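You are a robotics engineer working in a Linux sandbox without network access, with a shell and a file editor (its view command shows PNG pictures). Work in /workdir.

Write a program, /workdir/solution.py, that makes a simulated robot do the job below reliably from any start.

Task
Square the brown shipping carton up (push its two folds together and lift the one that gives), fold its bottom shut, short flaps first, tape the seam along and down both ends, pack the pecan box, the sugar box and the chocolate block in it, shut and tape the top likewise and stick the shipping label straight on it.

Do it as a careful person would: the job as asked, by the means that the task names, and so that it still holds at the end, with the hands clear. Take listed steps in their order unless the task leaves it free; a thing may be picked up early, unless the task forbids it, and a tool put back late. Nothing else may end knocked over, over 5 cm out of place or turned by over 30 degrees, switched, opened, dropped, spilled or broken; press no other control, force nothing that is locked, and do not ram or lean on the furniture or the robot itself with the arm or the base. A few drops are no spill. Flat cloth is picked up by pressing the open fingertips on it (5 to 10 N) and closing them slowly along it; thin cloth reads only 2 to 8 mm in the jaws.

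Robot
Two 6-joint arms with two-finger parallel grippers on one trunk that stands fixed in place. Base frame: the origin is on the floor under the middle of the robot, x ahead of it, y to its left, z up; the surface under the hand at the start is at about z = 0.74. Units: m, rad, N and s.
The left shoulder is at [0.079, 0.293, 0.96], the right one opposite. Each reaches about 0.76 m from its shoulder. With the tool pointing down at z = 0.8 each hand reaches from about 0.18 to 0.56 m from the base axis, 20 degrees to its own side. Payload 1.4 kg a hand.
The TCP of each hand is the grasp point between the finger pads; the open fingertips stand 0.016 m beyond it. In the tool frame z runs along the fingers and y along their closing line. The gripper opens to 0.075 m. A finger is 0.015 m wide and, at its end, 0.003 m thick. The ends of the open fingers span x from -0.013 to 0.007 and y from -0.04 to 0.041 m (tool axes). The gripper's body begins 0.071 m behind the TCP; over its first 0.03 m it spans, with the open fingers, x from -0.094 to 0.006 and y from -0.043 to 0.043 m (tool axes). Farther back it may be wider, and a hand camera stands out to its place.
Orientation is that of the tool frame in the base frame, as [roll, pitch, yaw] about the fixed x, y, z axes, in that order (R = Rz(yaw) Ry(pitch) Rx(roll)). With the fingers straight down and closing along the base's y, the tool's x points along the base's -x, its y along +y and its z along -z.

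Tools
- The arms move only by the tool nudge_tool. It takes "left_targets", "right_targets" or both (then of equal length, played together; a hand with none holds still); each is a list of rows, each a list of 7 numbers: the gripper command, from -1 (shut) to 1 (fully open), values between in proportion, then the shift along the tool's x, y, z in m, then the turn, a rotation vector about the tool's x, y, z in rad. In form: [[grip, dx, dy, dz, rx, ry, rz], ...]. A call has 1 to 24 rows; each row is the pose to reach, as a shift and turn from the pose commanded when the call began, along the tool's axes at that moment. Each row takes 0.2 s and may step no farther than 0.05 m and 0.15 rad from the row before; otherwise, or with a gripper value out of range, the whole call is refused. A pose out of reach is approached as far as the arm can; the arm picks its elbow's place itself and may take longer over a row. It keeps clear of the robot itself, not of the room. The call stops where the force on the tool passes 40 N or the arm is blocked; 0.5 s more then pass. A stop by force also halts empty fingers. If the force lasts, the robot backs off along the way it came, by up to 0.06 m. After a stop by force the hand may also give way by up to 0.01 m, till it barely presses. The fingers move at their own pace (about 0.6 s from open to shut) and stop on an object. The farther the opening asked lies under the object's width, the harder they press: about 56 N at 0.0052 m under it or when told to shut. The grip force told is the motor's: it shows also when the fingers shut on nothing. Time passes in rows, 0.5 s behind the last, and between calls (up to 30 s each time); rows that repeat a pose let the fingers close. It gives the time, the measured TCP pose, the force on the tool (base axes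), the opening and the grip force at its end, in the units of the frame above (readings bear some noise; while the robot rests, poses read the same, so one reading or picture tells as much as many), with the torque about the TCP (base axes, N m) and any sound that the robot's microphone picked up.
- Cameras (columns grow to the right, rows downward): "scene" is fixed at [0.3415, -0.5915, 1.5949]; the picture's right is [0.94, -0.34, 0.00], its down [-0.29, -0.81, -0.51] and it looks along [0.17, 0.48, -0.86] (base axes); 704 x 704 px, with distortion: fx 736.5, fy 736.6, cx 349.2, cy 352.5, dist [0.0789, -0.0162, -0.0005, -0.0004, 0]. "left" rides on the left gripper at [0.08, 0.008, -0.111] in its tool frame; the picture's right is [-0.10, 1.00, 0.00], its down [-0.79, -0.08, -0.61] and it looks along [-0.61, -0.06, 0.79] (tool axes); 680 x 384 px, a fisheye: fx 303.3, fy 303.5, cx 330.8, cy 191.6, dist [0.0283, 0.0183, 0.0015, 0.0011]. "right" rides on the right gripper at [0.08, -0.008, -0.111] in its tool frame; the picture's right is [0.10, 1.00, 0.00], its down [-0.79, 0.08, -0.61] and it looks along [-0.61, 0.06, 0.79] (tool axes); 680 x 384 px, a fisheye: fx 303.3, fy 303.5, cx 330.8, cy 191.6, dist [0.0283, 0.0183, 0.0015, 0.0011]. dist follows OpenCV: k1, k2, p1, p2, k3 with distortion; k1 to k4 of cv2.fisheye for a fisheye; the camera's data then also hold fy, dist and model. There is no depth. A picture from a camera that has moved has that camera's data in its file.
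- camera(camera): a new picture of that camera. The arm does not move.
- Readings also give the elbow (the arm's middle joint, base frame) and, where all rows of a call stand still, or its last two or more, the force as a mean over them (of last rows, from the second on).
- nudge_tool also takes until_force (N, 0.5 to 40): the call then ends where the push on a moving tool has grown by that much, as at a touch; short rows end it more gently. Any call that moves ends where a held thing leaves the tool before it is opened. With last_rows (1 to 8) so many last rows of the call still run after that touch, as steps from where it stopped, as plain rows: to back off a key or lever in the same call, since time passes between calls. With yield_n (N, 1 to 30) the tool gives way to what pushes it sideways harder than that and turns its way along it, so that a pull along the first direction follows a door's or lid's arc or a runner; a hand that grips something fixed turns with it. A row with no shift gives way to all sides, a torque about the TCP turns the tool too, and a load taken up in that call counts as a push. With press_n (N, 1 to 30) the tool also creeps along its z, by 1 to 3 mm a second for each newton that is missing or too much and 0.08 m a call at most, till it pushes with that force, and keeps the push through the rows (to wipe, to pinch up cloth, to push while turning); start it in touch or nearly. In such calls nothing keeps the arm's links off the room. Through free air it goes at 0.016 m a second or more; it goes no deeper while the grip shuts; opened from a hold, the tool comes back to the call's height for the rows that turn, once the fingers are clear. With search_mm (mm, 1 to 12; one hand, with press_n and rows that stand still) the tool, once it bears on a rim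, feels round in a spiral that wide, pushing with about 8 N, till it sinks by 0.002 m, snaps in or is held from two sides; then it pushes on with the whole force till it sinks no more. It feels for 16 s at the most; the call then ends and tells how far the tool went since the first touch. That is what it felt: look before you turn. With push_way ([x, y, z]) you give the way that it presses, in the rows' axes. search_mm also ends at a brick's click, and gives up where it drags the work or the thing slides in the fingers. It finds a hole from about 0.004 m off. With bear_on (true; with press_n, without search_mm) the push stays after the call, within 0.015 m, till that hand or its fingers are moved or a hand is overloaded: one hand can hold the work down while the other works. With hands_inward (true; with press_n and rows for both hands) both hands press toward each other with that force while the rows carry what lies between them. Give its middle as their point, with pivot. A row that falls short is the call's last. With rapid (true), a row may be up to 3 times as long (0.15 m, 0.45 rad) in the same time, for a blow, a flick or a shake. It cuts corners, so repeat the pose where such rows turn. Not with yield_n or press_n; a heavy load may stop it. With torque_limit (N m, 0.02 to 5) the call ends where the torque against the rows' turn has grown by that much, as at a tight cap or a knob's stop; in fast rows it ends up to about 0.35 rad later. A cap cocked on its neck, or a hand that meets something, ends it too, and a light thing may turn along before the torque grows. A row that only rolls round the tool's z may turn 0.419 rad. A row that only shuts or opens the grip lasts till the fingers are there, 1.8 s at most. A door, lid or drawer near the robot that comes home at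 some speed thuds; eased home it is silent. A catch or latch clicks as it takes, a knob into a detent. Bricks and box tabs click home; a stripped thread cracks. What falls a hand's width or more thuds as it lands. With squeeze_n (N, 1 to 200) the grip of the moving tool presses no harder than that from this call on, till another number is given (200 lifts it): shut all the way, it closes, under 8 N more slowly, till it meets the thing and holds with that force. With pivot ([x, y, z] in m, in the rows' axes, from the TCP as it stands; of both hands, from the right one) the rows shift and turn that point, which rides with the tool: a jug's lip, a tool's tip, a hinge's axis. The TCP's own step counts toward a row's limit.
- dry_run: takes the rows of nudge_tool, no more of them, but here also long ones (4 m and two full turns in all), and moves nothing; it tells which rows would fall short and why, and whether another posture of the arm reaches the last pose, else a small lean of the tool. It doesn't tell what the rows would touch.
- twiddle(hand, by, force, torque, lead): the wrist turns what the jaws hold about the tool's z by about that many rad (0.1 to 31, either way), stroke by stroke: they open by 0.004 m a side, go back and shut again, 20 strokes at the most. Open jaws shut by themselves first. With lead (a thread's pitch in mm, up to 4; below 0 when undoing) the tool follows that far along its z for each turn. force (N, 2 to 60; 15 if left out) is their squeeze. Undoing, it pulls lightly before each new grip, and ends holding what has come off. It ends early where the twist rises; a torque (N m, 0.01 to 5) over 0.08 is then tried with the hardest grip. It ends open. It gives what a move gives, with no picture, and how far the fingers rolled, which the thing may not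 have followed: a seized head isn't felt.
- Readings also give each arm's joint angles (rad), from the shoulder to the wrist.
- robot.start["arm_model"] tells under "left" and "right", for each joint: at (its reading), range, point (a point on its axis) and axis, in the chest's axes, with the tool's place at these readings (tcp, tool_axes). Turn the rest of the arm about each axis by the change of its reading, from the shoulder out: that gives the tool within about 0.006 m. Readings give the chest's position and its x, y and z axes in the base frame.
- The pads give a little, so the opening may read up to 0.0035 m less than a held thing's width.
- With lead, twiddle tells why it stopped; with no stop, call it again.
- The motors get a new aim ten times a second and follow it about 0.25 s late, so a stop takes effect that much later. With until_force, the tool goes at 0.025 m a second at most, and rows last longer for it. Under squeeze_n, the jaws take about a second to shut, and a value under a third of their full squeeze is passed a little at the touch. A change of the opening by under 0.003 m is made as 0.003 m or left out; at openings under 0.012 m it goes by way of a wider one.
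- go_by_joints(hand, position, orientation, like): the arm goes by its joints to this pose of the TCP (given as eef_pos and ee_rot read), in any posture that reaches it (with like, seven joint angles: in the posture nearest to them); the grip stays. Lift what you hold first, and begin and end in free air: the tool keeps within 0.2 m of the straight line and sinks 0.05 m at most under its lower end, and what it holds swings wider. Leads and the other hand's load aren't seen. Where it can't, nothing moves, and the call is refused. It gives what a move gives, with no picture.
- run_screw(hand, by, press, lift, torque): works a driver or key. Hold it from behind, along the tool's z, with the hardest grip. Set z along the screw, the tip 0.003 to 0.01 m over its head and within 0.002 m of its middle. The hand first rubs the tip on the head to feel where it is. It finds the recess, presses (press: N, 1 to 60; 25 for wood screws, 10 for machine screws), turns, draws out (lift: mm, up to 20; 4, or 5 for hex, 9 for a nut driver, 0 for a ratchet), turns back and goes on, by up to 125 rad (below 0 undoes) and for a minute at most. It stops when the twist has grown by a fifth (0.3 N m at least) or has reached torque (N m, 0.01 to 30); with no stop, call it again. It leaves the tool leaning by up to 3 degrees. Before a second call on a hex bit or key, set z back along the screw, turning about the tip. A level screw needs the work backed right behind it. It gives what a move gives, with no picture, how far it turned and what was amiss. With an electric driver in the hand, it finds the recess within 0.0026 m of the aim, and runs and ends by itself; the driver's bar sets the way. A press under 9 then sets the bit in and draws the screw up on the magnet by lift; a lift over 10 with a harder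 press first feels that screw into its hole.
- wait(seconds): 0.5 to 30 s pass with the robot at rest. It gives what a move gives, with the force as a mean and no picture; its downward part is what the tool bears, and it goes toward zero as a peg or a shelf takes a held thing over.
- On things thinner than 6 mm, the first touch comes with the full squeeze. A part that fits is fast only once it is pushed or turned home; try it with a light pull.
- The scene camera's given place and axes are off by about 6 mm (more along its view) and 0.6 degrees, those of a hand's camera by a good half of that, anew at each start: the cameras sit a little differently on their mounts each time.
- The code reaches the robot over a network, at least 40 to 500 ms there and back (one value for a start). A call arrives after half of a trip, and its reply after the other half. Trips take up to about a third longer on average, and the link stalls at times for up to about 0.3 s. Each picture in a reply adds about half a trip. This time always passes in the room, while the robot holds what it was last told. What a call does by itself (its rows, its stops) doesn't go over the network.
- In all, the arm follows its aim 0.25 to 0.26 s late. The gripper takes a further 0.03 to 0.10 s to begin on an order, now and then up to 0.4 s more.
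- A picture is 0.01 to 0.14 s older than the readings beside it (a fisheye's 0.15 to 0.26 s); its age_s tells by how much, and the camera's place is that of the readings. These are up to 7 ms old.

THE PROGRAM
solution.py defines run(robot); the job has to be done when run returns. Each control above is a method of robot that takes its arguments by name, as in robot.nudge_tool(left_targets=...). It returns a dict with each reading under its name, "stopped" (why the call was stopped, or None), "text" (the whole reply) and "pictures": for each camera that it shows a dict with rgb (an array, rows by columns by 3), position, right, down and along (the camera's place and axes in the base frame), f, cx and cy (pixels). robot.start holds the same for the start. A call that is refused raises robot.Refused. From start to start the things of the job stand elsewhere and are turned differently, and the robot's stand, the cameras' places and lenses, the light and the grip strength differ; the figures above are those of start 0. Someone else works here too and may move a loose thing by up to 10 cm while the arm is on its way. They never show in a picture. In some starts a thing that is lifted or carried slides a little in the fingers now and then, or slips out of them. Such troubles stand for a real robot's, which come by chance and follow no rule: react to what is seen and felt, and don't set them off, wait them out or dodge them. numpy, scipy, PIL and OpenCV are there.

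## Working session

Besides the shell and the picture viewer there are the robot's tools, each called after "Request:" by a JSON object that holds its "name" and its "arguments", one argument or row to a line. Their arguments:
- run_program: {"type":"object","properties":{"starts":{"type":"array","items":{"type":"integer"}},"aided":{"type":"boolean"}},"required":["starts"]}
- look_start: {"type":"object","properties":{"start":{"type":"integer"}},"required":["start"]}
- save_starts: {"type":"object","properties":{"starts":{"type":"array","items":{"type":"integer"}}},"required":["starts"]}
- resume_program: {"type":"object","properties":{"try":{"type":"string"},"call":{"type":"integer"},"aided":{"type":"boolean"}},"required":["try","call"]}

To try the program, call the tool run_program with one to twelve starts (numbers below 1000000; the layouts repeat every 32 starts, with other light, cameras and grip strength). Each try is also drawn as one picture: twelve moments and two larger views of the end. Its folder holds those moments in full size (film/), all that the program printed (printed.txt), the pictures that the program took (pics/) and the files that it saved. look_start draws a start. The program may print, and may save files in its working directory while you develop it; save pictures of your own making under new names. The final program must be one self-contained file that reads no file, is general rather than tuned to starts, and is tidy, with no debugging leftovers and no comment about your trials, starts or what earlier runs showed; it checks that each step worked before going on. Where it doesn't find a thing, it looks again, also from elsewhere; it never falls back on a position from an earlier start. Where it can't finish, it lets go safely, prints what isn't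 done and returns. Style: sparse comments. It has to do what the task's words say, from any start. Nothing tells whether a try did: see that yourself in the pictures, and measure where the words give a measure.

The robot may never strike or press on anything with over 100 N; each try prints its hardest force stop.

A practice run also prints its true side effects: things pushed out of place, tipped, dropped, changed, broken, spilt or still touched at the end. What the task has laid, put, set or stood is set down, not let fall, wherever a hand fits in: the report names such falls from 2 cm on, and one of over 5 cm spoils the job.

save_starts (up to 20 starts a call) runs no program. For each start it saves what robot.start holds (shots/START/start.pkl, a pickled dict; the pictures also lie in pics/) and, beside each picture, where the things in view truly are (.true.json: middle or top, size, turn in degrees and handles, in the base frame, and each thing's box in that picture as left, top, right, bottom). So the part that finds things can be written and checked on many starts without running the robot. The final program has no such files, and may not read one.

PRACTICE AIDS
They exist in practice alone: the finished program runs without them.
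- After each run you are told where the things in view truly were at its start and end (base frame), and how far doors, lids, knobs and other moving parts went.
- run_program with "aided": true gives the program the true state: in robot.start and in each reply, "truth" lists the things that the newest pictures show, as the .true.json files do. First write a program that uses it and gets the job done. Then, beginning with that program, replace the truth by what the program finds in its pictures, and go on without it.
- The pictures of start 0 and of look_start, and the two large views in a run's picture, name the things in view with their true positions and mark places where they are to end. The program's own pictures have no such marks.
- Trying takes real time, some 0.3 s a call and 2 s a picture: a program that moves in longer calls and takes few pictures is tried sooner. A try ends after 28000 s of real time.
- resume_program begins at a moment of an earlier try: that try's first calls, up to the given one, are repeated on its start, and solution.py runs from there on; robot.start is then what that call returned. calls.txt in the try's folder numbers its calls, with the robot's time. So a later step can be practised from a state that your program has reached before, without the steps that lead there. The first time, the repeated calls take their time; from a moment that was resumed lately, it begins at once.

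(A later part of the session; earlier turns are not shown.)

```bash
cd /workdir; cat src/g_tape.py src/h_pack.py
```

```text
# ---------------------------------------------------------------- taping

END, RIM = LENGTH / 2 + CARD + 0.012, 0.0135
GUN = gun()


def gun_grip(flipped, lean, along):
    """The tool's pose on the handle, in the gun's frame."""
    return vec(along, -0.017, 0.001), frame(vec(sin(lean), 0, -cos(lean)), X if flipped else -X)


TURNING_GRIP, TAPING_GRIP = gun_grip(False, 20, -0.065), gun_grip(True, 10, -0.05)


def holding(grip, g, G, force=np.zeros(3), weight=GUN_WEIGHT):
    """The command that holds the gun at (g, G) while its roller pushes with this force."""
    return loaded('right', g + G @ grip[0], G @ grip[1], (g + G @ ROLLER, force), (g + G @ GUN_MIDDLE, weight * Z))


def over_table(grip, place, up=0.0, weight=0.0):
    return holding(grip, vec(*place[:2], GUN_HEIGHT + up), Rz(place[2]), weight=weight)


def about_roll(a, b, t):
    """A place of the gun between two others, on a way that keeps its roll on a line."""
    ra, rb, yaw = vec(*a[:2], 0) + Rz(a[2]) @ ROLL, vec(*b[:2], 0) + Rz(b[2]) @ ROLL, a[2] + wrap(b[2] - a[2]) * t
    return ra + (rb - ra) * t - Rz(yaw) @ ROLL + yaw * Z


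def gun_axes(k, tilt):
    return frame(-k.v, -k.u * cos(tilt) - Z * sin(tilt))


def carried(grip, B):
    return np.column_stack([(B[:, :3] - grip[0]) @ grip[1], B[:, 3]])


GUN_BALLS = np.vstack([balls([-0.145, -0.017, 0], [-0.03, -0.017, 0], 7, 0.02), balls([0.08, -0.02, 0], ROLLER, 3, 0.028),
                       [[*(ROLL + Rz(a) @ X * 0.03), 0.029] for a in range(0, 360, 45)]])


class Stroke:
    """Steers the gun's roller in the carton's frame, and learns on the way how the arm falls short."""

    def __init__(self, body, k, grip):
        self.body, self.k, self.grip, self.shift, self.spin = body, k, grip, np.zeros(3), np.zeros(3)

    def pose(self, u, z, tilt, along=0.0, up=0.0):
        G = rotv(self.spin) @ gun_axes(self.k, tilt)
        return holding(self.grip, self.k.at(*(vec(0, u, z) + self.shift)) - G @ ROLLER, G, along * self.k.u + up * Z)

    def to(self, u, z, tilt, along=0.0, up=0.0, free=(1, 1, 1)):
        """Goes there, pushing along the seam and upward; free tells in which directions nothing bears on the roller."""
        self.body.go('right', self.pose(u, z, tilt, along, up), step=0.012, turn=0.06)
        p, R = self.body.pose('right')
        G = R @ self.grip[1].T
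        at = self.k.R.T @ (p + G @ (ROLLER - self.grip[0]) - self.k.at(0, 0, 0))
        self.shift = np.clip(self.shift + 0.5 * (vec(0, u, z) - at) * free, -0.015, 0.015)
        self.spin = np.clip(self.spin + 0.5 * logr(gun_axes(self.k, tilt) @ G.T), -0.05, 0.05)
        self.body.log_stroke(self, (u, z, tilt, along, up), at, p - G @ self.grip[0], G)  # DEV
        return at


class Taper(Folder):
    """Works the tape gun."""

    def gun_rest(self, now):
        """Where the gun can be laid down and taken up in the taping grip."""
        P = lattice(KINDS['tape gun'].solid, 0.02)
        others, work = self.boxes('table', 'tape gun'), [box([0.44, -0.01, TABLE], [0.32, 0.32, 0.2])]
        roll = vec(*self.home[:2], 0) + Rz(self.home[2]) @ ROLL

        def gap(boxes, place):
            return distance(boxes, P @ Rz(place[2]).T + vec(*place[:2], 0)).min()

        def worth(place):
            way = [about_roll(now, place, t) for t in (0.25, 0.5, 0.75, 1)]
            poses = [over_table(TAPING_GRIP, place, up) for up in (0, 0.08)] + [over_table(TURNING_GRIP, place, up) for up in (0, 0.06)]
            return min(0.015, self.ease('right', poses, ('table', 'tape gun'), 0.05), *(gap(others, p) + 0.005 for p in way))

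        options = [(0.03 * norm(p - roll) + 0.0001 * abs(yaw - 75), p - Rz(yaw) @ ROLL + yaw * Z)
                   for p in near(roll, roll, 0.12, 0.03) for yaw in (60, 75, 90)]
        best, most = None, -np.inf
        for cost, place in sorted(((cost - 0.1 * min(0, gap(work, p)), p) for cost, p in options), key=lambda o: o[0]):
            if 0.015 - cost > most and (value := worth(place) - cost) > most:
                best, most = place, value
        self.say('gun rest', now, best, most)  # DEV
        return best

    def close_in(self, h, name, grasp, opening, width, squeeze_n):
        """Looks once more from just over a thing, and grips it at grasp(place); False if it was not there."""
        place = self.places[name]
        self.travel(h, back(grasp(place), 0.06), opening)
        seen = self.match(name, [self.shoot(h)], place)
        if seen is None or norm((seen - place) * (1, 1, 0.001)) > 0.02:
            return False
        self.settle(h, back(grasp(seen), 0.05))
        self.go(h, (grasp(seen)[0] + self.aim(h)[0] - back(grasp(seen), 0.05)[0], grasp(seen)[1]))
        self.jaws(h, 0, squeeze_n=squeeze_n)
        self.peek('gripped %s %.4f' % (name, self.width(h)), h)  # DEV
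        if abs(self.width(h) + 0.001 - width) < 0.005:
            return True
        self.withdraw(h, 0.06, opening)
        return False

    def grip_gun(self, grip):
        return self.close_in('right', 'tape gun', partial(over_table, grip), 0.056, 0.022, 200)

    def can_grip(self, grip, place):
        return self.ease('right', [over_table(grip, place, up) for up in (0, 0.06)], ('table', 'tape gun'), 0.05)

    def let_gun_go(self, grip, place):
        self.go('right', over_table(grip, place, 0.004, GUN_WEIGHT), over_table(grip, place, -0.002), step=0.01)
        self.load['right'] = EMPTY
        self.note('tape gun', place)
        self.withdraw('right', 0.07, 0.056)

    def shift_gun(self, goal):
        """Takes the gun to another place on the table, just clear of it."""
        now = self.places['tape gun']
        grip = max((TURNING_GRIP, TAPING_GRIP), key=lambda grip: self.can_grip(grip, now))
        if self.grip_gun(grip):
            way = [about_roll(self.places['tape gun'], goal, t) for t in between(0, 1, 9)]
            way = way[:1] + list(itertools.takewhile(lambda p: margin('right', [over_table(grip, p, 0.01)]) > 0.05, way[1:]))
            self.go('right', *(over_table(grip, p, 0.008, GUN_WEIGHT) for p in way))
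            self.let_gun_go(grip, way[-1])

    def lose(self, h):
        self.load[h] = EMPTY
        self.jaws(h, 0.06)

    def take_gun(self, pose):
        """Picks the gun up, brings it to pose(grip), and gives the grip in which it is found to sit."""
        for _ in range(8):
            place = self.find('tape gun', ['right'])
            try:
                if self.can_grip(TAPING_GRIP, place) < 0.005:
                    self.shift_gun(self.gun_rest(place))
                elif self.grip_gun(TAPING_GRIP):
                    self.rest = self.places['tape gun']
                    del self.world['tape gun']
                    self.load['right'] = carried(TAPING_GRIP, GUN_BALLS)
                    self.go('right', over_table(TAPING_GRIP, self.rest, 0.08, GUN_WEIGHT))
                    self.travel('right', pose(TAPING_GRIP))
                    grip = self.gun_in_hand(TAPING_GRIP)
                    if norm(logr(grip[1] @ TAPING_GRIP[1].T)) < rad(12):
                        return grip
                    self.lay_gun(grip)
            except Slipped:
                self.lose('right')
        raise Trouble('the tape gun cannot be picked up')

    def gun_in_hand(self, grip):
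        p, R = self.pose('right')

        def slid(v):
            return grip[0] + vec(v[0], v[1], v[2]), Ry(v[3]) @ grip[1]

        def shape(v):
            G = R @ slid(v)[1].T
            return {colour: placed(boxes, p - G @ slid(v)[0], G) for colour, boxes in GUN.edges.items()}

        values, share, length = fit([self.shoot('right')], shape, np.zeros(4), vec(0.008, 0.001, 0.003, 4), reach=(30, 20, 10, 5, 3), step=0.008)
        self.say('in hand', values, share, length)  # DEV
        return slid(values) if share > 0.4 else grip

    def lay_gun(self, grip):
        try:
            self.travel('right', over_table(grip, self.rest, 0.06, GUN_WEIGHT))
            self.let_gun_go(grip, self.rest)
        except Slipped:
            self.lose('right')

    def tape(self):
        """Runs a strip up the far end, along the seam and down the near end, and cuts it."""
        k, wall, top = self.carton, (1, 0, 1), (1, 1, 0)
        grip = self.take_gun(lambda grip: Stroke(self, k, grip).pose(-END - 0.025, 0.02, 85))
        self.travel('left', span(k, 0, 0.03, 0, 0.065), 0.075)
        self.go('left', span(k, 0, 0.03, 0, 0.03), span(k, 0, 0.03, 15), step=0.008)
        self.peek('spanned')  # DEV
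        self.expect(k._replace(upper=SHUT))
        self.heard, stroke = '', Stroke(self, k, grip)
        for u, z in ((-END - 0.025, 0.02), (-END - 0.02, -0.05), (-END - 0.015, -0.05)):
            stroke.to(u, z, 85)
            self.peek_gun(k, 'left')  # DEV
        for z, force, up in ((-0.05, 2, 0), (-0.05, 6, 0), (-0.03, 6, 0.7), (-0.012, 6, 0.7), (-0.005, 1, 0.7)):
            stroke.to(-END, z, 85, force, up, wall)
            if force == 6 and not up: self.peek_gun(k)  # DEV
        stroke.to(-END, RIM + 0.009, 85, 0.3, 0.7, (1, 0, 0))
        if stroke.to(-0.103, RIM + 0.006, 85, 0.7, 0.5)[1] < -0.11:
            stroke.to(-0.1, RIM + 0.012, 85, 0.7, 0.5)
        for u, force in ((-0.103, 2), (-0.103, 6), (-0.09, 6)):
            stroke.to(u, RIM, 85, 0.6, -force, top)
        self.go('left', span(k, 0, 0.04, 0, 0.015))
        self.go('left', span(k, 0.05, 0.06, 0, 0.03), opening=0)
        self.go('left', *(shove(k, 'left', 90, 0.025, force, off, u=0.02, tilt=40) for force, off in ((0, 0.02), (15, 0))))
        for u in between(-0.07, 0.1, 6):
            stroke.to(u, RIM, np.interp(u, [-0.095, 0.1], [80, 42]), 0.7, -6, top)
        self.peek_gun(k)  # DEV
        stroke.to(0.11, RIM, 40, 0.7, -1, top)
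        stroke.to(END + 0.01, RIM, 40, 0.7, -0.3, (1, 0, 0))
        stroke.to(END + 0.008, -0.012, 40, 0.5, -0.7)
        for z, force in ((-0.012, 2), (-0.012, 6), (-0.03, 6), (-0.05, 6)):
            stroke.to(END, z, 40, -force, -0.6, wall)
        self.peek_gun(k)  # DEV
        for tilt in range(45, 71, 5):
            stroke.to(END - 0.004, -0.05, tilt, -4, -0.5, wall)
            if 'snap' in self.heard:
                break
        for u, z in ((END + 0.02, -0.05), (END + 0.04, -0.04), (END + 0.04, 0.05)):
            stroke.to(u, z, tilt)
        self.lay_gun(grip)
        self.go('left', shove(k, 'left', 90, 0.025, 0, 0.05, u=0.02, tilt=40))

    def seal(self):
        far_side = lattice([box([0, -0.2, self.carton.at(0, 0, 0.055)[2]], [0.06, 0.12, 0.11])], 0.03)
        if min(self.carton.upper[2:]) < 40:
            self.swivel(self.carton_spot(SEAM_PLACE, far_side))
            self.checkpoint('swivelled')  # DEV
            self.fold_long()
        self.checkpoint('held')  # DEV
        self.tape()
        self.see_carton(self.carton, flaps=(1, 1, 10, 10))
        if min(self.carton.upper[2:]) < 75:
            raise Trouble('the tape does not hold the flaps')
        self.expect(self.carton._replace(upper=SHUT))

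    def return_gun(self):
        for _ in range(6):
            place = self.find('tape gun', ['right'])
            if norm(place[:2] - self.home[:2]) < 0.02 and abs(wrap(place[2] - self.home[2])) < 12:
                return
            try:
                self.shift_gun(self.home)
            except Slipped:
                self.lose('right')
        raise Trouble('the tape gun is not back in its place')


# ---------------------------------------------------------------- packing

class Stowage(NamedTuple):
    """Which hand packs a thing, where in the carton, and how it holds and leans it."""
    hand: str
    v: float
    u: float
    along: float
    tilt: float
    lean: float


STOWAGE = {'pecan box': Stowage('left', 0.05, 0.012, -0.03, 12, 14),
           'sugar box': Stowage('right', -0.025, 0.052, 0.018, 20, 0),
           'chocolate block': Stowage('left', -0.025, -0.054, 0.02, 20, 0)}


def goods_grip(name):
    """The tool's pose in the frame of the thing, whose x points to the camera's side."""
    s = STOWAGE[name]
    return vec(s.along, 0, GOODS[name][2] / 2 - 0.004), frame(vec(-sin(s.tilt), 0, -cos(s.tilt)), X)


def goods_grasp(name, place, up=0.0):
    (p, R), G = goods_grip(name), Rz(place[2])
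    return vec(*place[:2], TABLE + GOODS[name][2] / 2 + up) + G @ p, G @ R


def stow(k, name, up, weight=0.0):
    """The command that holds a thing this high over its place in the carton."""
    s, size, (p, R) = STOWAGE[name], GOODS[name], goods_grip(name)
    extra = ramp(up, 0.08, 0.19) * (22 - s.tilt)
    lean = s.lean or 8 * ramp(up, 0.12, 0.2)
    G = k.R @ Ry(-lean) @ Rz(90 * SIDE[s.hand]) @ Ry(extra)
    c = k.at(s.v * (1 - 0.5 * ramp(up, 0.02, 0.1)), s.u - SIDE[s.hand] * 0.001 * extra, 0)
    c[2] = TABLE + 2 * CARD + size[2] / 2 + size[1] / 2 * sin(lean) + up
    return loaded(s.hand, c + G @ p, G @ R, (c, weight * Z))


class Packer(Taper):
    """Puts the goods into the carton."""

    def grasp_for(self, name, place):
        """How much room the better of the two grips on a thing has, and the thing's place for that grip."""
        h, size = STOWAGE[name].hand, GOODS[name]
        rim = lattice(stood([box([0, 0, FEEDER_TOP], size * (1, 1, 0))], place), 0.02)
        overhead = distance(self.world['label'], rim).min() - 0.008
        return max(((min(overhead, self.ease(h, [back(goods_grasp(name, p), d) for d in (0, 0.03, 0.06)] + [goods_grasp(name, p, 0.07)],
                                             (name, 'table'), size[1] + 0.016) - 0.005), p)
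                    for p in (place, place + 180 * Z)), key=lambda option: option[0])

    def drag_free(self, name, place):
        """Slides a thing under a fingertip, roughly along its length, to where it can be gripped."""
        h, others = STOWAGE[name].hand, self.boxes(name, 'table')
        P = lattice(stood(KINDS[name].solid, place), 0.02)

        def worth(shift):
            gaps = [distance(others, P + t * shift).min() + 0.012 - 0.008 * t for t in (0.3, 0.6, 1)]
            edge = place[0] + shift[0] - min(0.36, self.nearest)
            return min(0.012, edge, *gaps, self.grasp_for(name, place + shift)[0]) - 0.02 * norm(shift)

        shift = max((Rz(place[2] + turn + half) @ X * far for turn in (-35, -15, 0, 15, 35) for half in (0, 180) for far in (0.03, 0.05, 0.07, 0.1)), key=worth)
        start = vec(*place[:2], TABLE + GOODS[name][2])

        def way(R):
            return [touch(h, start + 0.04 * Z, R), touch(h, start, R, -7 * Z), touch(h, start + shift, R, 3 * unit(shift) - 7 * Z),
                    touch(h, start + shift, R), touch(h, start + shift + 0.04 * Z, R)]

        poses = max((way(Rz(yaw) @ Ry(-pitch) @ DOWN) for yaw in range(-120, 121, 30) for pitch in (0, 15, 30)),
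                    key=lambda poses: self.ease(h, poses, (name, 'table'), 0))
        self.say('drag', name, shift, worth(shift), self.ease(h, poses, (name, 'table'), 0))  # DEV
        self.travel(h, poses[0], 0)
        if self.match(name, [self.shoot(h)], place) is not None and norm(self.places[name][:2] - place[:2]) < 0.015:
            self.go(h, *poses[1:], step=0.01)
            self.note(name, place + shift)

    def fetch(self, name):
        """Brings a thing over the carton."""
        h, size = STOWAGE[name].hand, GOODS[name]
        for attempt in range(8):
            room, self.places[name] = self.grasp_for(name, self.find(name, [h]))
            self.say('fetch', name, room, self.places[name])  # DEV
            if room < -0.002 * attempt:
                self.drag_free(name, self.places[name])
            elif self.close_in(h, name, partial(goods_grasp, name), size[1] + 0.018, size[1], 40):
                del self.world[name]
                self.load[h] = carried(goods_grip(name), balls(X * (0.02 - size[0] / 2), X * (size[0] / 2 - 0.02), 4, 0.034))
                try:
                    self.go(h, goods_grasp(name, self.places[name], 0.07))
                    return self.travel(h, stow(self.carton, name, 0.21, 2))
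                except Slipped:
                    self.lose(h)
        raise Trouble(f'the {name} cannot be picked up')

    def pack(self, name):
        h, size = STOWAGE[name].hand, GOODS[name]
        self.swivel(self.carton_spot(TUCK_PLACE))
        self.fetch(name)
        k = self.carton
        self.go(h, *(stow(k, name, up, 2) for up in between(0.19, 0.02, 8)), step=0.02)
        self.go(h, stow(k, name, -0.006), step=0.008)
        self.say('down', self.pose(h)[0] - stow(k, name, 0)[0])  # DEV
        self.peek('down', h)  # DEV
        self.go(h, self.pose(h))
        self.jaws(h, size[1] + 0.008)
        self.load[h], (p, R) = EMPTY, self.pose(h)
        self.go(h, (p + 0.03 * k.R @ Ry(-STOWAGE[name].lean) @ Z, R), *(stow(k, name, up) for up in (0.1, 0.15, 0.19)), step=0.02)
        self.peek('out', h)  # DEV
        self.see_carton(k)
```

```bash
cd /workdir; cat src/b_see.py src/e_look.py
```

```text
# ---------------------------------------------------------------- cameras

JOINT_DOUBT = rad(vec(1, 1, 1, 2.5, 2.5, 2.5))
SAG_DOUBT = rad(vec(0.01, 0.06, 0.08, 1, 0.7, 0.5))
MOUNT_DOUBT = vec(0.003, 0.003, 0.003, 0.007, 0.007, 0.007)
SCENE_DOUBT = vec(0.008, 0.008, 0.01, 0.012, 0.012, 0.012)
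SHOT_DOUBT = vec(0.001, 0.001, 0.001, 0.004, 0.004, 0.004)
TABLE_POINTS = lattice([box([0.48, 0, TABLE], [0.32, 1, 0])], 0.018)


class Rig:
    """What the readings are off by: each arm's joint zeros, sag and camera mount, and the scene camera's place."""
    PART = {'left': slice(0, 18), 'right': slice(18, 36), 'scene': slice(36, 42)}
    DOUBT = np.r_[np.tile(np.r_[JOINT_DOUBT, SAG_DOUBT, MOUNT_DOUBT], 2), SCENE_DOUBT]

    def __init__(self):
        self.error = np.zeros(len(self.DOUBT))
        self.grey = {name: vec(100, 100, 100) for name in self.PART}

    def offsets(self, h, q):
        error = self.error[self.PART[h]]
        return error[:6] + error[6:12] * own_weight(h, q)

    def joints(self, h, read):
        """The true joint angles at a pose as the robot reads it."""
        q = ik(h, *read)[0]
        return q + self.offsets(h, q)

    def reading(self, h, pose):
        """What the robot reads at a true pose."""
        q = ik(h, *pose)[0]
        return fk(h, q - self.offsets(h, q - self.offsets(h, q)))


class View:
    """One picture, with the robot's posture when it was taken."""

    def __init__(self, name, picture, read, hands, rig):
        self.name, self.read, self.hands, self.rig = name, read, hands, rig
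        u, _, v = np.linalg.svd(np.column_stack([picture['right'], picture['down'], picture['along']]))
        self.told = vec(*picture['position']), u @ v
        self.f, self.c = vec(picture['f'], picture.get('fy', picture['f'])), vec(picture['cx'], picture['cy'])
        self.k, self.fisheye = vec(*picture.get('dist', [0] * 5)), picture.get('model') == 'fisheye'
        self.rgb = cv2.GaussianBlur(np.asarray(picture['rgb'])[..., :3].astype(np.float32), (0, 0), 0.8)
        self.size = vec(self.rgb.shape[1], self.rgb.shape[0])
        self.maps = {}
        self.place()
        self.grey = rig.grey[name] = self.table_grey()

    def place(self, slip=np.zeros(6)):
        """Sets the camera's pose, and how it shifts and turns with each of the rig's errors."""
        error, (p, R), self.chain = self.rig.error[Rig.PART[self.name]], self.told, np.eye(6)
        self.q = {h: self.rig.joints(h, self.read[h]) for h in SIDE}
        if self.name in SIDE:
            (p0, R0), (p1, R1) = self.read[self.name], fk(self.name, self.q[self.name])
            p, R = p1 + R1 @ R0.T @ (p - p0), R1 @ R0.T @ R
            P, A = axes(self.name, self.q[self.name])
            turns = np.vstack([np.cross(A, p - P).T, A.T])
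            self.chain = np.hstack([turns, turns * own_weight(self.name, self.q[self.name]), np.kron(np.eye(2), R1)])
        twist = self.chain[:, -6:] @ error[-6:] + slip
        self.p, self.R = p + twist[:3], rotv(twist[3:]) @ R

    def project(self, P):
        q, k = (P - self.p) @ self.R, self.k
        if self.fisheye:
            r = np.maximum(np.hypot(q[..., 0], q[..., 1]), 1e-9)
            t = np.minimum(np.arctan2(r, q[..., 2]), 1.5)
            return q[..., :2] * (t * np.polyval([*k[3::-1], 1], t * t) / r)[..., None] * self.f + self.c
        x, y = np.moveaxis(np.clip(q[..., :2] / np.maximum(q[..., 2:], 1e-3), -1.2, 1.2), -1, 0)
        r2 = x * x + y * y
        g = 1 + r2 * (k[0] + r2 * (k[1] + r2 * k[4]))
        return np.stack([x * g + 2 * k[2] * x * y + k[3] * (r2 + 2 * x * x),
                         y * g + k[2] * (r2 + 2 * y * y) + 2 * k[3] * x * y], -1) * self.f + self.c

    def inside(self, uv, rim=3):
        within = ((uv > rim) & (uv < self.size - 1 - rim)).all(-1)
        return within & (norm(uv - self.c, axis=-1) < 1.1 * self.f[0] - rim)

    def robot(self):
        B = np.vstack([arm_balls(h, self.q[h], self.hands[h]) for h in SIDE])
        return B[norm(B[:, :3] - self.p, axis=1) > B[:, 3] + 0.04]

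    def hidden(self, P, boxes=(), margin=0.006):
        """Which points the robot or one of the boxes hides."""
        B = self.robot()
        to, far = B[:, :3] - self.p, norm(P - self.p, axis=-1)
        along = np.clip((P - self.p) / far[:, None] @ to.T, 0, far[:, None])
        miss = (to * to).sum(1) - 2 * along * ((P - self.p) / far[:, None] @ to.T) + along * along
        grown = [(c, R, half + margin) for c, R, half in [*boxes, *TRUNK]]
        return (miss < (B[:, 3] + margin) ** 2).any(1) | (struck(self.p, P, grown) < 1)

    def table_grey(self):
        """The colour that the bare table has in this picture, else the one that it had before."""
        uv = self.project(TABLE_POINTS)
        u, v = uv[self.inside(uv) & ~self.hidden(TABLE_POINTS)].astype(int).T
        rgb, grey = self.rgb[v, u] + 1, self.rig.grey[self.name]
        for within in (0.16, 0.08, 0.05):
            plain = rgb[norm(rgb / rgb.mean(1, keepdims=True) - grey / grey.mean(), axis=1) < within]
            if len(plain) < 80:
                break
            grey = np.median(plain / plain.mean(1, keepdims=True), 0) * np.median(plain.mean(1))
        return grey

    def map(self, colour):
        """How much each pixel is of this colour, from 0 to 1."""
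        if colour not in self.maps:
            rgb = self.rgb / self.grey.astype(np.float32) + 0.03
            total = rgb.sum(-1)
            r, g, b = np.moveaxis(rgb / total[..., None], -1, 0)
            self.maps[colour] = COLOURS[colour](r - b, r - g, total / 3).astype(np.float32)
        return self.maps[colour]

    def sample(self, colour, uv):
        flat = uv.reshape(-1, 2).astype(np.float32)
        pad = np.vstack([flat, np.zeros((-len(flat) % 1024, 2), np.float32)]).reshape(-1, 1024, 2)
        return cv2.remap(self.map(colour), pad, None, cv2.INTER_LINEAR).ravel()[:len(flat)].reshape(uv.shape[:-1])


def ramp(x, low, high):
    return np.clip((x - low) / (high - low), 0, 1)


COLOURS = {
    'warm': lambda warm, red, light: ramp(warm, 0.01, 0.15),
    'card': lambda warm, red, light: ramp(warm, 0.05, 0.14) * ramp(warm - 1.5 * red, -0.01, 0.03),
    'orange': lambda warm, red, light: ramp(warm, 0.23, 0.3) * ramp(warm - red, 0.06, 0.12),
    'red': lambda warm, red, light: ramp(red - 0.55 * warm, 0.01, 0.07),
    'blue': lambda warm, red, light: ramp(-warm, 0.05, 0.14) * ramp(light, 0.3, 0.6),
    'blue or white': lambda warm, red, light: np.maximum(ramp(-warm, 0.02, 0.14), ramp(light, 1.2, 1.7)),
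    'white': lambda warm, red, light: ramp(light, 1.1, 1.7),
    'slate': lambda warm, red, light: ramp(-warm, 0.005, 0.045) * ramp(-light, -1.1, -0.85),
}


def struck(eye, P, boxes):
    """Where the rays from the eye through the points first meet a box, as a share of the way to the point."""
    first = np.full(len(P), np.inf)
    for c, R, half in boxes:
        o, d = (eye - c) @ R, (P - eye) @ R + 1e-12
        a, b = (-half - o) / d, (half - o) / d
        enter, leave = np.minimum(a, b).max(1), np.maximum(a, b).min(1)
        first = np.where((enter < leave) & (enter > 0), np.minimum(first, enter), first)
    return first


# ---------------------------------------------------------------- fitting shapes to pictures

def edge_marks(boxes, step):
    """Places along the boxes' edges: (box, point in its half sizes, axis of the edge)."""
    marks = []
    for i, (_, _, half) in enumerate(boxes):
        for axis, signs in itertools.product(range(3), itertools.product((-1, 1), repeat=2)):
            n = int(round(2 * half[axis] / step))
            marks += [(i, np.insert(vec(*signs), axis, (2 * j + 1) / n - 1), axis) for j in range(n)]
    return [np.array(column) for column in zip(*marks)]


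def marked(boxes, marks):
    c, R, half = (np.array(column)[marks[0]] for column in zip(*boxes))
    return c + np.einsum('nij,nj->ni', R, half * marks[1]), R[np.arange(len(R)), :, marks[2]]


def outline(view, boxes, marks, cover):
    """The marks that lie on the visible outline, with their pixels and outward normals."""
    P, along = marked(boxes, marks)
    keep = np.flatnonzero(view.inside(view.project(P), 6))
    P, side = P[keep], np.cross(along[keep], P[keep] - view.p) / view.f[0]
    hit = np.array([np.isfinite(struck(view.p, P + t * side, boxes)) for t in (-4, -1.5, -0.3, 0.3, 1.5, 4)])
    sign = (hit[1] & ~hit[3:].any(0)) * 1 - (hit[4] & ~hit[:3].any(0))
    good = (sign != 0) & (norm(side, axis=1) * view.f[0] > 0.2 * norm(P - view.p, axis=1))
    good[good] = ~view.hidden(P[good], cover)
    keep, P, side = keep[good], P[good], side[good] * sign[good, None]
    uv = view.project(P)
    normal = (view.project(P + 1e-4 * along[keep]) - uv) @ [[0, 1], [-1, 0]]
    normal *= np.sign((normal * (view.project(P + side) - uv)).sum(1, keepdims=True)) / norm(normal, axis=1, keepdims=True)
    return keep, uv, normal


def find_edges(view, colour, uv, normal, reach):
    """How far out along each normal the colour ends; NaN where it doesn't."""
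    t = np.arange(-reach - 4, reach + 5)
    line = uv[:, None] + t[:, None] * normal[:, None]
    profile = np.where(view.inside(line, 1), view.sample(colour, line), np.nan)
    drop = np.lib.stride_tricks.sliding_window_view(profile, 7, axis=1) @ vec(0.2, 0.4, 0.4, 0, -0.4, -0.4, -0.2)
    drop, t, rows = np.nan_to_num(drop), t[3:-3], np.arange(len(uv))
    i = 1 + np.argmax((drop * (1 - 0.5 * (t / (reach + 1)) ** 2))[:, 1:-1], axis=1)
    a, b, c = drop[rows, i - 1], drop[rows, i], drop[rows, i + 1]
    return np.where(b > 0.25, t[i] + np.clip((a - c) / (2 * np.minimum(a - 2 * b + c, -1e-6)), -1, 1), np.nan)


def fit(views, shape, guess, doubt, cover=(), reach=(14, 8, 4, 3), step=0.012, rig=None):
    """Moves shape(values), a dict of boxes by colour, onto its outline in the views; with rig, corrects that too.

    Returns the values, the share of the outline that was found where it should be, and the length looked at.
    """
    n, values, slips = len(guess), np.array(guess, float), np.zeros((len(views), 6))
    marks = {colour: edge_marks(boxes, step) for colour, boxes in shape(values).items()}
    prior = 1 / np.r_[doubt, Rig.DOUBT if rig else [], np.tile(SHOT_DOUBT, len(views))] ** 2
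    for far in reach:
        parts, rows, misses = shape(values), [], []
        tried = [shape(values + 1e-3 * d) for d in np.diag(doubt)]
        for colour, boxes in parts.items():
            P = marked(boxes, marks[colour])[0]
            dP = np.stack([(marked(t[colour], marks[colour])[0] - P) / (1e-3 * d) for t, d in zip(tried, doubt)], -1)
            for i, view in enumerate(views):
                keep, uv, normal = outline(view, boxes, marks[colour], cover)
                if not len(keep):
                    continue
                G = np.column_stack([((view.project(P[keep] + 1e-5 * e) - uv) * normal).sum(1) / 1e-5 for e in np.eye(3)])
                twist = -np.hstack([G, np.cross(P[keep] - view.p, G)])
                J = np.zeros((len(keep), len(prior)))
                J[:, :n] = np.einsum('ni,nij->nj', G, dP[keep])
                J[:, len(prior) - 6 * (len(views) - i):][:, :6] = twist
                if rig:
                    J[:, n:][:, Rig.PART[view.name]] = twist @ view.chain
                rows.append(J)
                misses.append(find_edges(view, colour, uv, normal, far))
        if not rows:
            return values, 0.0, 0.0
        J, miss = np.vstack(rows), np.concatenate(misses)
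        found = np.isfinite(miss)
        J, miss, move = J[found], miss[found], np.zeros(len(prior))
        now = np.r_[values - guess, rig.error if rig else [], slips.ravel()]
        for scale in np.geomspace(far, max(1, far / 5), 4):
            w = 1 / (4 + far) / (1 + ((miss - J @ move) / scale) ** 2) ** 2
            move = np.linalg.solve(J.T * w @ J + np.diag(prior), J.T * w @ miss - prior * now)
        values = values + move[:n]
        slips += move[-slips.size:].reshape(slips.shape)
        if rig:
            rig.error += move[n:-slips.size]
        for view, slip in zip(views, slips):
            view.place(slip)
    fit.slips = slips  # DEV
    for view in views:
        view.place()
    return values, (np.abs(miss - J @ move) < 2).sum() / len(found), step * len(found)


def search(views, parts, centre, spread, tries=1500):
    """The (x, y, yaw) about centre at which the parts, a dict of boxes by colour, best lie on their colours."""
    rng = np.random.default_rng(0)
    clouds = {}
    for colour, boxes in parts.items():
        P = lattice([(c, R, half * 0.92) for c, R, half in boxes], max(half.max() for _, _, half in boxes) / 5)
        clouds[colour] = P[rng.permutation(len(P))[:160]]
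    clear = []
    for view in views:
        mask = np.ones(view.rgb.shape[:2], np.uint8)
        B = view.robot()
        B = B[(B[:, :3] - view.p) @ view.R[:, 2] > 0.02]
        for (u, v), r in zip(view.project(B[:, :3]), view.f[0] * (B[:, 3] + 0.004) / norm(B[:, :3] - view.p, axis=1)):
            cv2.circle(mask, (int(u), int(v)), int(r), 0, -1)
        clear.append(mask)

    def score(poses):
        c, s, total = cos(poses[:, 2:]), sin(poses[:, 2:]), 0
        for colour, P in clouds.items():
            W = np.stack([poses[:, :1] + c * P[:, 0] - s * P[:, 1], poses[:, 1:2] + s * P[:, 0] + c * P[:, 1], 0 * c + P[:, 2]], -1)
            for view, mask in zip(views, clear):
                uv = view.project(W)
                u, v = np.moveaxis(np.clip(uv, 0, view.size - 1).astype(int), -1, 0)
                total = total + (view.inside(uv) * mask[v, u] * (view.map(colour)[v, u] - 0.35)).mean(1)
        return total / len(clouds)

    poses = vec(*centre) + rng.uniform(-1, 1, (tries, 3)) * spread
    shake = np.minimum(spread, vec(0.02, 0.02, 25))
    for _ in range(7):
        scores = score(poses)
        best = poses[np.argsort(-scores)[:20]]
        poses = np.vstack([best, np.repeat(best, 12, 0) + rng.normal(size=(240, 3)) * shake])
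        poses, shake = np.clip(poses, np.subtract(centre, spread), np.add(centre, spread)), shake * 0.65
    return best[0]


# ---------------------------------------------------------------- looking

EYE = vec(0.08, 0, -0.111)
WHERE = {'flat carton': ((0.45, 0, 0), (0.2, 0.22, 60)), 'leaflet': ((0.72, 0, 0), (0.2, 0.3, 35)),
         'label': ((0.57, 0.3, 0), (0.22, 0.25, 60)), 'tape gun': ((0.5, -0.3, 0), (0.25, 0.32, 180)),
         'pecan box': ((0.43, 0.2, 0), (0.27, 0.38, 100)), 'chocolate block': ((0.43, 0.2, 0), (0.27, 0.38, 100)),
         'sugar box': ((0.43, -0.2, 0), (0.27, 0.38, 100))}
ROUND_TRIP = (70, 35, 0.5, 0), (70, 35, 0.42, -50), (20, 50, 0.34, -50), (20, 50, 0.34, 0), (45, 35, 0.42, 50), (70, 50, 0.34, 50)


def around(h, target, bearing, rise, far, spin=0):
    """The pose in which the hand's camera has the target in the free half of its picture."""
    d = Rz(-SIDE[h] * bearing) @ Ry(rise) @ X
    R = frame(d, -Z) @ Rz(SIDE[h] * spin) @ Ry(25.6)
    return target - far * d - R @ EYE, R


class Looker(Body):
    """Finds the things with the cameras."""

    def __init__(self, robot):
        super().__init__(robot)
        self.places, self.carton = {}, None

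    def shoot(self, name):
        picture = self.robot.camera(camera=name)['pictures'][name]
        return View(name, picture, {h: self.read(h) for h in SIDE}, {h: self.shape(h) for h in SIDE}, self.rig)

    def vantage(self, h, target, far, attempt):
        """A pose within reach that shows the target; each attempt prefers another side."""
        want = vec(*((65, 35), (25, 45), (95, 30), (0, 60))[attempt % 4], far * 300)
        options = itertools.product(range(-45, 121, 15), (20, 35, 45, 60, 75), far * vec(0.7, 0.85, 1, 1.2) * 300)
        room = self.room(h)
        for bearing, rise, reach in sorted(options, key=lambda option: norm((option - want) * (0.6, 1, 1))):
            pose = around(h, target, bearing, rise, reach / 300)
            q, spare = ik(h, *pose)
            if spare > 0.15 and room(q) > 0.04:
                return pose
        raise Trouble(f'the {h} hand has no place to look from')

    def watch(self, target, hands=SIDE, far=0.45, attempt=0):
        for h in sorted(hands, key=lambda h: -SIDE[h] * self.pose(h)[0][1], reverse=True):
            self.travel(h, self.vantage(h, target, far, attempt))
        return [self.shoot(name) for name in ('scene', *hands)]

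    def note(self, name, place):
        self.places[name], self.world[name] = place, stood(KINDS[name].solid, place)

    def match(self, name, views, guess):
        """The thing's place if the views show it near the guess."""
        place, share, length = fit(views, on_table(KINDS[name].edges), guess, vec(0.02, 0.02, 12), self.boxes(name, 'table', 'unknown'),
                                   (16, 10, 6, 4, 3), 0.008)
        self.log_match(name, guess, place, share, length)  # DEV
        if share > (0.4 if name == 'leaflet' else 0.6) and share * length > 0.12:
            self.note(name, place)
            return place
        return None

    def seek(self, name, views):
        if name in self.places and (place := self.match(name, views, self.places[name])) is not None:
            return place
        guess = search(views, KINDS[name].patches, *WHERE[name])
        return next((p for turn in (0, 30, -30) if (p := self.match(name, views, guess + turn * Z)) is not None), None)

    def find(self, name, hands, views=()):
        """Looks for a thing, from ever other places, and gives (x, y, yaw)."""
        for attempt in range(-bool(views), 4):
            if attempt >= 0:
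                about = self.places[name] if name in self.places and attempt < 2 else WHERE[name][0]
                views = self.watch(vec(*about[:2], TABLE + 0.03), hands, 0.45 if len(hands) > 1 else 0.36, attempt)
            place = self.seek(name, views)
            if place is not None:
                return place
        raise Trouble(f'the {name} is not to be seen')

    def calibrate(self):
        """Looks at the flat carton from many postures, and learns from that what the readings are off by."""
        self.world['unknown'] = [box([0.5, 0, TABLE], [0.5, 1.1, 0.16]), box([0.75, 0, 0.87], [0.2, 0.7, 0.27])]
        middle, kind = vec(0.44, 0, TABLE + 0.02), KINDS['flat carton']
        for h in SIDE:
            self.travel(h, around(h, middle, *ROUND_TRIP[0]), 0.075)
        for _ in range(3):
            views = [self.shoot(name) for name in ('scene', *SIDE)]
            for h, s in SIDE.items():
                low = [(vec(x, s * y, z), Rz(-s * yaw) @ Ry(-pitch) @ DOWN)
                       for x, y, z, yaw, pitch in ((0.42, 0.15, 0.88, 0, 20), (0.45, 0.05, 0.89, 75, 15), (0.38, 0.1, 0.9, 30, 45))]
                for pose in [around(h, middle, *view) for view in ROUND_TRIP[1:]] + low:
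                    self.travel(h, pose)
                    views.append(self.shoot(h))
                self.travel(h, around(h, middle, *ROUND_TRIP[0]))
            guess = search(views[:3], kind.patches, *WHERE['flat carton'])
            place, share, _ = fit(views, on_table(kind.edges), guess, vec(0.05, 0.05, 10), reach=(40, 30, 20, 12, 6, 4, 3), rig=self.rig)
            self.log_match('flat carton', guess, place, share, 0)  # DEV
            if share > 0.75:
                self.note('flat carton', place)
                for name in list(WHERE)[1:]:
                    self.find(name, ['left' if WHERE[name][0][1] > 0 else 'right'], views)
                del self.world['unknown']
                return
            self.rig.error[:] = 0
        raise Trouble('the flat carton is not to be seen')

    def expect(self, k):
        self.carton, self.world['carton'] = k, k.plates()

    def match_carton(self, views, k, skew=3.0, flaps=4.0, spread=(0.13, 0.13, 35)):
        """The carton that the views show near k, and the share of its outline that they bear out."""
        guess = k.place
        if spread:
            guess = search(views, {'card': k.put(vec(0, 0, 0)).plates()}, guess, spread, 500)

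        def shaped(v):
            return k._replace(skew=v[3], upper=tuple(v[4:8])).put(v[:3])

        def shape(v):
            return {'warm': shaped(v)._replace(lower=tuple(v[8:])).plates()}

        doubt = np.r_[0.02, 0.02, 10, skew, np.broadcast_to(flaps, 4), [0.1 if angle else 4 for angle in k.lower]]
        values, share, length = fit(views, shape, np.r_[guess, k.skew, k.upper, k.lower], doubt, self.boxes('carton', 'table'), (20, 12, 8, 5, 3))
        self.log_carton(guess, shaped(values), share, length)  # DEV
        return shaped(values), share * min(1, length / 0.3)

    def see_carton(self, *expected, hands=SIDE, **doubts):
        """Looks at the carton, and gives the index of the expected state that fits it best."""
        for attempt in range(3):
            views = self.watch(self.carton.c, hands, attempt=attempt)
            fits = []
            for k in expected:
                fits.append(self.match_carton(views, k, **doubts))
                if fits[-1][1] > 0.75:
                    break
            best = max(range(len(fits)), key=lambda i: fits[i][1])
            if fits[best][1] > 0.55:
                self.expect(fits[best][0])
                return best
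        raise Trouble('the carton is not as expected')
```

View /workdir/runs/073_start27/film.png

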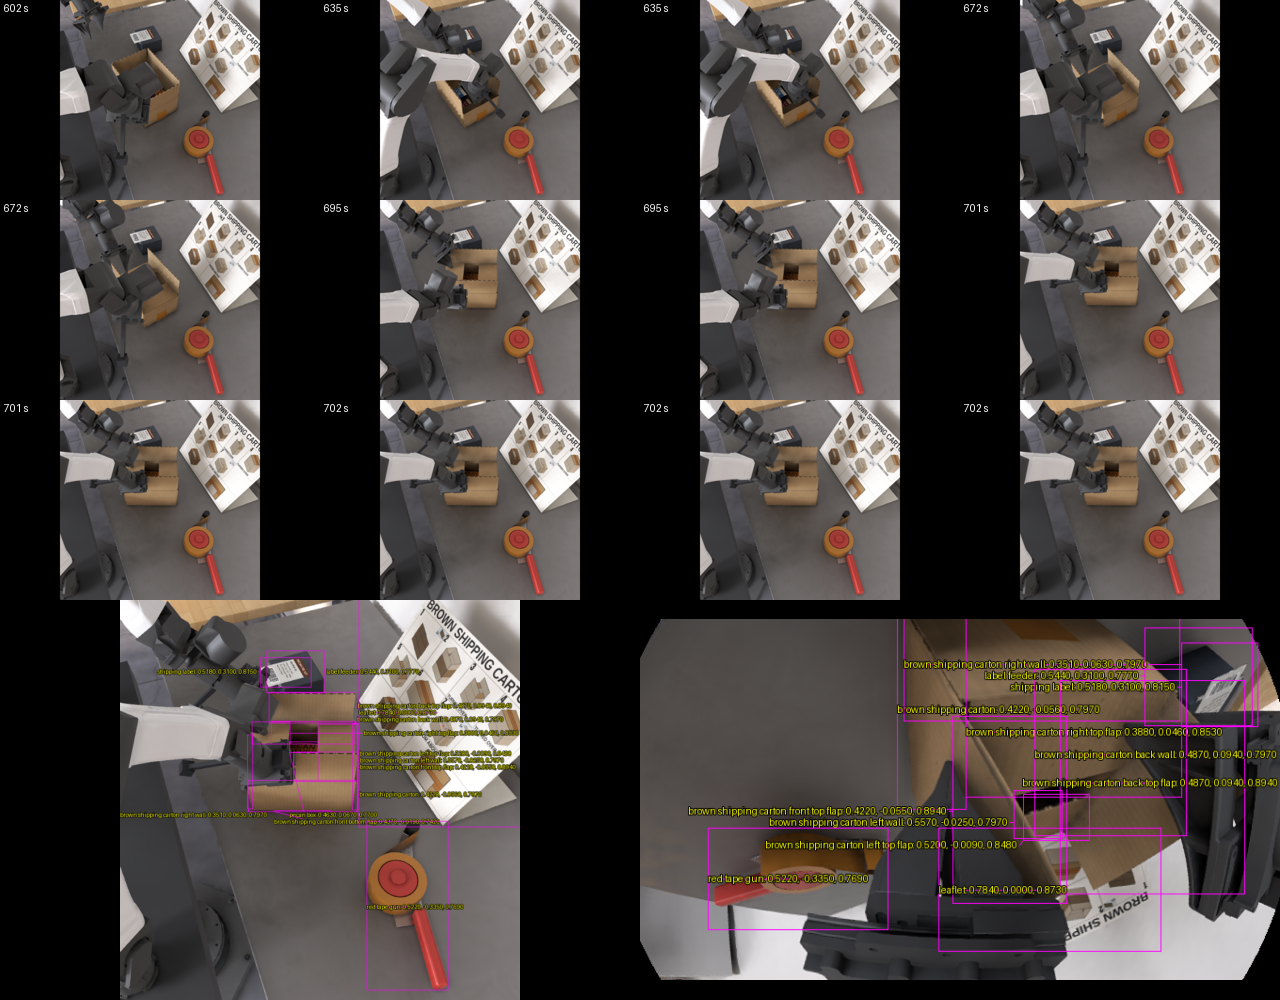

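```bash
cd /workdir; cat dev/hooks.py; cat dev/pic.py; python3 dev/pic.py 073; cat runs/073_start27/calls.txt | tail -12
```

```text
import base64, pickle, time, traceback
np.set_printoptions(precision=3, suppress=True, linewidth=200)
OUT = []


class Done(Exception): pass


class Spy:
    def __init__(s, robot): s.robot, s.start, s.n, s.truth, s.Refused = robot, robot.start, 0, {}, robot.Refused
    def __getattr__(s, name):
        def call(**kw):
            r = getattr(s.robot, name)(**kw); s.n += 1
            if name == 'camera': s.truth = {t['name'].replace('brown shipping carton', 'c'): t for t in r.get('truth') or []}
            return r
        return call


def true_carton(T):
    walls = [n for n in T if n.endswith('wall')]
    if not walls: return None
    h = -unit(T[walls[0]]['axis']); a = None
    for n, t in T.items():
        if 'flap' not in n: continue
        s = n.split(); ax = np.array(t['axis']) * (1 if s[2] == 'top' else -1)
        if s[1] in ('front', 'back'): a = ax * (1 if s[1] == 'back' else -1); break
        a = np.cross(ax * (1 if s[1] == 'left' else -1), h) * -1
    if a is None: return None
    a = unit(a - h * (a @ h)); w = np.cross(h, a)
    th = T[walls[0]]['now'] if 'back' not in walls[0] else 180 - T[walls[0]]['now']
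    off = {'left': 0.11175 * a, 'right': -0.11175 * a, 'back': 0.08175 * (-cos(th) * a + sin(th) * w)}
    c = np.mean([np.array(T[n]['centre']) - off[n.split()[1]] for n in walls], 0)
    return c, np.column_stack([a, w, h]), th, {''.join(x[0] for x in n.split()[1:3]): round(t['now']) for n, t in sorted(T.items()) if 'flap' in n}


def mm(v): return '(' + ' '.join('%d' % round(x * 1e3) for x in v) + ')'
def xyy(p): return '(%d %d %d)' % (round(p[0] * 1e3), round(p[1] * 1e3), round(p[2]))


class Dev(Job):
    pending = None
    def say(s, *a, quiet=False):
        line = ' '.join(str(np.round(x, 3)) if isinstance(x, (np.ndarray, float)) else str(x) for x in a)
        print('#%d' % s.robot.n, line)
        if not quiet and LOUD(s.stage): OUT.append(line)
    def shoot(s, name):
        v = super().shoot(name); s.seen.update(s.robot.truth)
        s.shots.append(dict(n=s.robot.n, name=name, read=v.read, hands=v.hands, told=v.told, f=v.f, c=v.c, k=v.k, fisheye=v.fisheye, grey=v.grey, truth=s.robot.truth, stage=s.stage))
        return v
    def move(s, *a, **kw):
        s.seen = {}
        return super().move(*a, **kw)
    def truth_line(s):
        k = true_carton(s.seen)
        if k is None: return 'unseen'
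        c, K, th, fl = k
        tilt = deg(np.arccos(np.abs(K[2]).max()))
        return 'c%s y%d th%d%s %s' % (mm(c), wrap(heading(K[:, 0]) - 90 if abs(K[2, 0]) < 0.7 else heading(K[:, 1]), 180), th, ' tilt%d' % tilt if tilt > 2 else '', ' '.join('%s%d' % x for x in fl.items() if abs(x[1]) > 2))
    def peek(s, tag, cam=None):
        hands = ' '.join('%s%s F%s' % (h[0], mm(s.tip(h)), s.push(h, s.tip(h)).round().astype(int)) for h in SIDE)
        if not PEEK(s.stage): return s.say(tag, hands, quiet=True)
        for c in [cam] if cam else ('scene', 'left', 'right'):
            if cam or true_carton(s.seen) is None: s.shoot(c)
        things = ' '.join('%s%s y%d t%d' % (n[:3], mm(t['centre']), t['yaw'], t['tilt']) for n, t in s.seen.items() if n in GOODS and cam)
        s.say(tag, s.truth_line(), things); s.say('   ', hands, quiet=True)
    def peek_gun(s, k, cam=None):
        if not PEEK(s.stage): return
        if cam: s.shoot(cam)
        for c in ('scene', 'left', 'right'):
            s.shoot(c); t = s.seen.get('red tape gun'); K = true_carton(s.seen)
            if t and K: break
        else: return
        u = K[1][:, 0] * np.sign(K[1][:, 0] @ k.u); k = k._replace(c=K[0], R=frame(Z, cross(u, Z)))
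        g = vec(*t['centre']); d = vec(*t['handles'][0]) - g
        beta = deg(np.arctan2(d[2], d @ k.u) + np.arctan2(0.017, 0.0935)); side = deg(np.arcsin(d @ k.v / 0.095))
        r = g + gun_axes(k, beta) @ ROLLER - k.at(0, 0, 0) - k.v * sin(side) * 0.14
        s.say('roller true', mm(k.R.T @ r), 'b%d s%d' % (beta, side), 'est', mm(s.last_at), s.truth_line())
    def log_stroke(s, st, want, at, g, G):
        s.last_at = at
        s.say('stroke', np.array(want), 'e', mm(at - vec(0, *want[:2])), 'F', (st.k.R.T @ s.push('right', g + G @ ROLLER, (g + G @ GUN_MIDDLE, GUN_WEIGHT * Z))).round(1), s.reply.get('heard') or '', quiet=True)
    def log_match(s, name, guess, place, share, length):
        T, e = {**s.first, **s.seen}, ''
        t = T.get({'tape gun': 'red tape gun', 'label': 'shipping label', 'flat carton': 'c back wall'}.get(name, name))
        if t:
            p = vec(*t['centre'][:2], t.get('yaw', 0) + 90 * (name == 'label'))
            if name == 'flat carton': yaw = heading(-vec(*t['axis'])); p = vec(*(vec(*t['centre']) + Rz(yaw) @ Y * 0.08)[:2], yaw)
            e = xyy(vec(*(place - p)[:2], wrap(place[2] - p[2], 180)))
        s.say('saw', name[:7], xyy(place), 'e' + e, '%.2f %.1f' % (share, length), quiet=share > 0.7 and name != 'flat carton')
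    def log_carton(s, guess, k, share, length):
        s.say('saw k', xyy(k.place), 'sk%d' % k.skew, np.round(k.upper).astype(int), '%.2f %.1f' % (share, length), '|', s.truth_line())
    def checkpoint(s, tag):
        d = {k: v for k, v in s.__dict__.items() if k not in ('robot', 'reply', 'shots', 'seen', 'rig', 'carton')}
        d.update(error=s.rig.error, grey=s.rig.grey, k=s.carton and tuple(s.carton), calls=s.robot.n)
        pickle.dump(d, open('ck_%s%s.pkl' % (s.stage, tag), 'wb'))
        print('CK %s%s call %d time %.0f real %.0f' % (s.stage, tag, s.robot.n, s.reply['time'], time.time() - s.t0))
    def skip(s, i):
        if i < s.stage: return True
        s.stage = i; s.checkpoint(''); OUT.append('[%d]' % i)
        if i > LAST: raise Done
    def failed(s, name, trouble):
        OUT.append('FAIL %s: %s' % (name, str(trouble)[:150])); print(traceback.format_exc()[-900:])
        if STRICT: s.shoot('scene'); raise Done


def develop(robot):
    job = Dev(Spy(robot)); job.shots, job.seen, job.stage = [], {}, 0
    job.first = {t['name'].replace('brown shipping carton', 'c'): t for t in robot.start.get('truth') or []}
    if STATE:
        d = pickle.loads(base64.b64decode(STATE)); job.rig.error, job.rig.grey, k = d.pop('error'), d.pop('grey'), d.pop('k')
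        job.carton, job.robot.n = k and Carton(*k), d.pop('calls'); job.__dict__.update(d)
    job.t0 = time.time()
    try:
        BODY(job) if BODY else job.work()
    except Done: pass
    except Exception: OUT.append(traceback.format_exc()[-600:])
    pickle.dump((job.shots, job.rig.error), open('shots.pkl', 'wb'))
    print(' ' * 3000 + '\n' + '\n'.join(OUT)[-TAIL:] + '\ncalls %d time %.0f real %.0f' % (job.robot.n, job.reply['time'], time.time() - job.t0))
"""pic.py run cols width call[l|r|s][@x0,y0,x1,y1] ... : montage of the pictures at or just before these calls"""
exec(open('/workdir/dev/lib.py').read())
S,_=shots(sys.argv[1]); ims=[]
if len(sys.argv)==2: print(' '.join('%d%s'%(s.n,s.name[0]) for s in S))
for a in sys.argv[4:]:
    a,*crop=a.split('@'); s=min((s for s in S if s.name[0]==a[-1]),key=lambda s:abs(s.n-int(a[:-1]))); im=np.array(Image.open(s.f).convert('RGB'))
    if crop: x0,y0,x1,y1=map(int,crop[0].split(',')); im=im[y0:y1,x0:x1].copy()
    w=int(sys.argv[3]); im=cv2.resize(im,(w,w*im.shape[0]//im.shape[1]),interpolation=cv2.INTER_CUBIC if w>im.shape[1] else cv2.INTER_AREA)
    cv2.putText(im,'%d%s'%(s.n,s.name[0]),(3,14),0,0.5,(255,255,0)); ims.append(im)
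if ims: save(ims,int(sys.argv[2]))
400s 403s 404s
393 685.3 s camera
394 685.6 s camera
395 685.8 s camera
396 686.8 s nudge_tool
397 689.4 s nudge_tool
398 691.2 s nudge_tool
399 694.5 s nudge_tool
400 694.7 s camera
401 698.1 s nudge_tool
402 701.2 s nudge_tool
403 701.3 s camera
404 701.6 s camera
```

```bash
cd /workdir; cat runs/073_start27/printed.txt | grep -v '^ *$' | cut -c1-200; python3 dev/pic.py 073 2 600 400s@100,100,420,420 403s@100,100,420,420; ls runs/073_start27/film
```

```text
CK 10 call 395 time 686 real 0
CK 10swivelled call 395 time 686 real 0
#400 astride c(447 6 797) y67 th92 lb90 lt91 rt82 
#400     l(405 94 853) F[ 2 -1 -2] r(335 -81 904) F[0 0 0]
#403 down c(454 19 797) y67 th90 fb90 lb90 lt91 rt85 
#403     l(408 96 853) F[ 0 -3 -1] r(348 -38 846) F[  8   8 -26]
shut and tape the top: a long flap does not go down
Traceback (most recent call last):
  File "solution.py", line 1687, in work
    step()
    ~~~~^^
  File "solution.py", line 1523, in seal
    self.fold_long()
    ~~~~~~~~~~~~~~^^
  File "solution.py", line 1257, in fold_long
    fold('right', [astride(k, force) for force in across])
    ~~~~^^^^^^^^^^^^^^^^^^^^^^^^^^^^^^^^^^^^^^^^^^^^^^^^^^
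  File "solution.py", line 1251, in fold
    raise Trouble('a long flap does not go down')
<run_path>.Trouble: a long flap does not go down
[10]
astride c(447 6 797) y67 th92 lb90 lt91 rt82 
down c(454 19 797) y67 th90 fb90 lb90 lt91 rt85 
FAIL shut and tape the top: a long flap does not go down
calls 404 time 701 real 28
00_602s.png
01_635s.png
02_635s.png
03_672s.png
04_672s.png
05_695s.png
06_695s.png
07_701s.png
08_701s.png
09_702s.png
10_702s.png
11_702s.png
```

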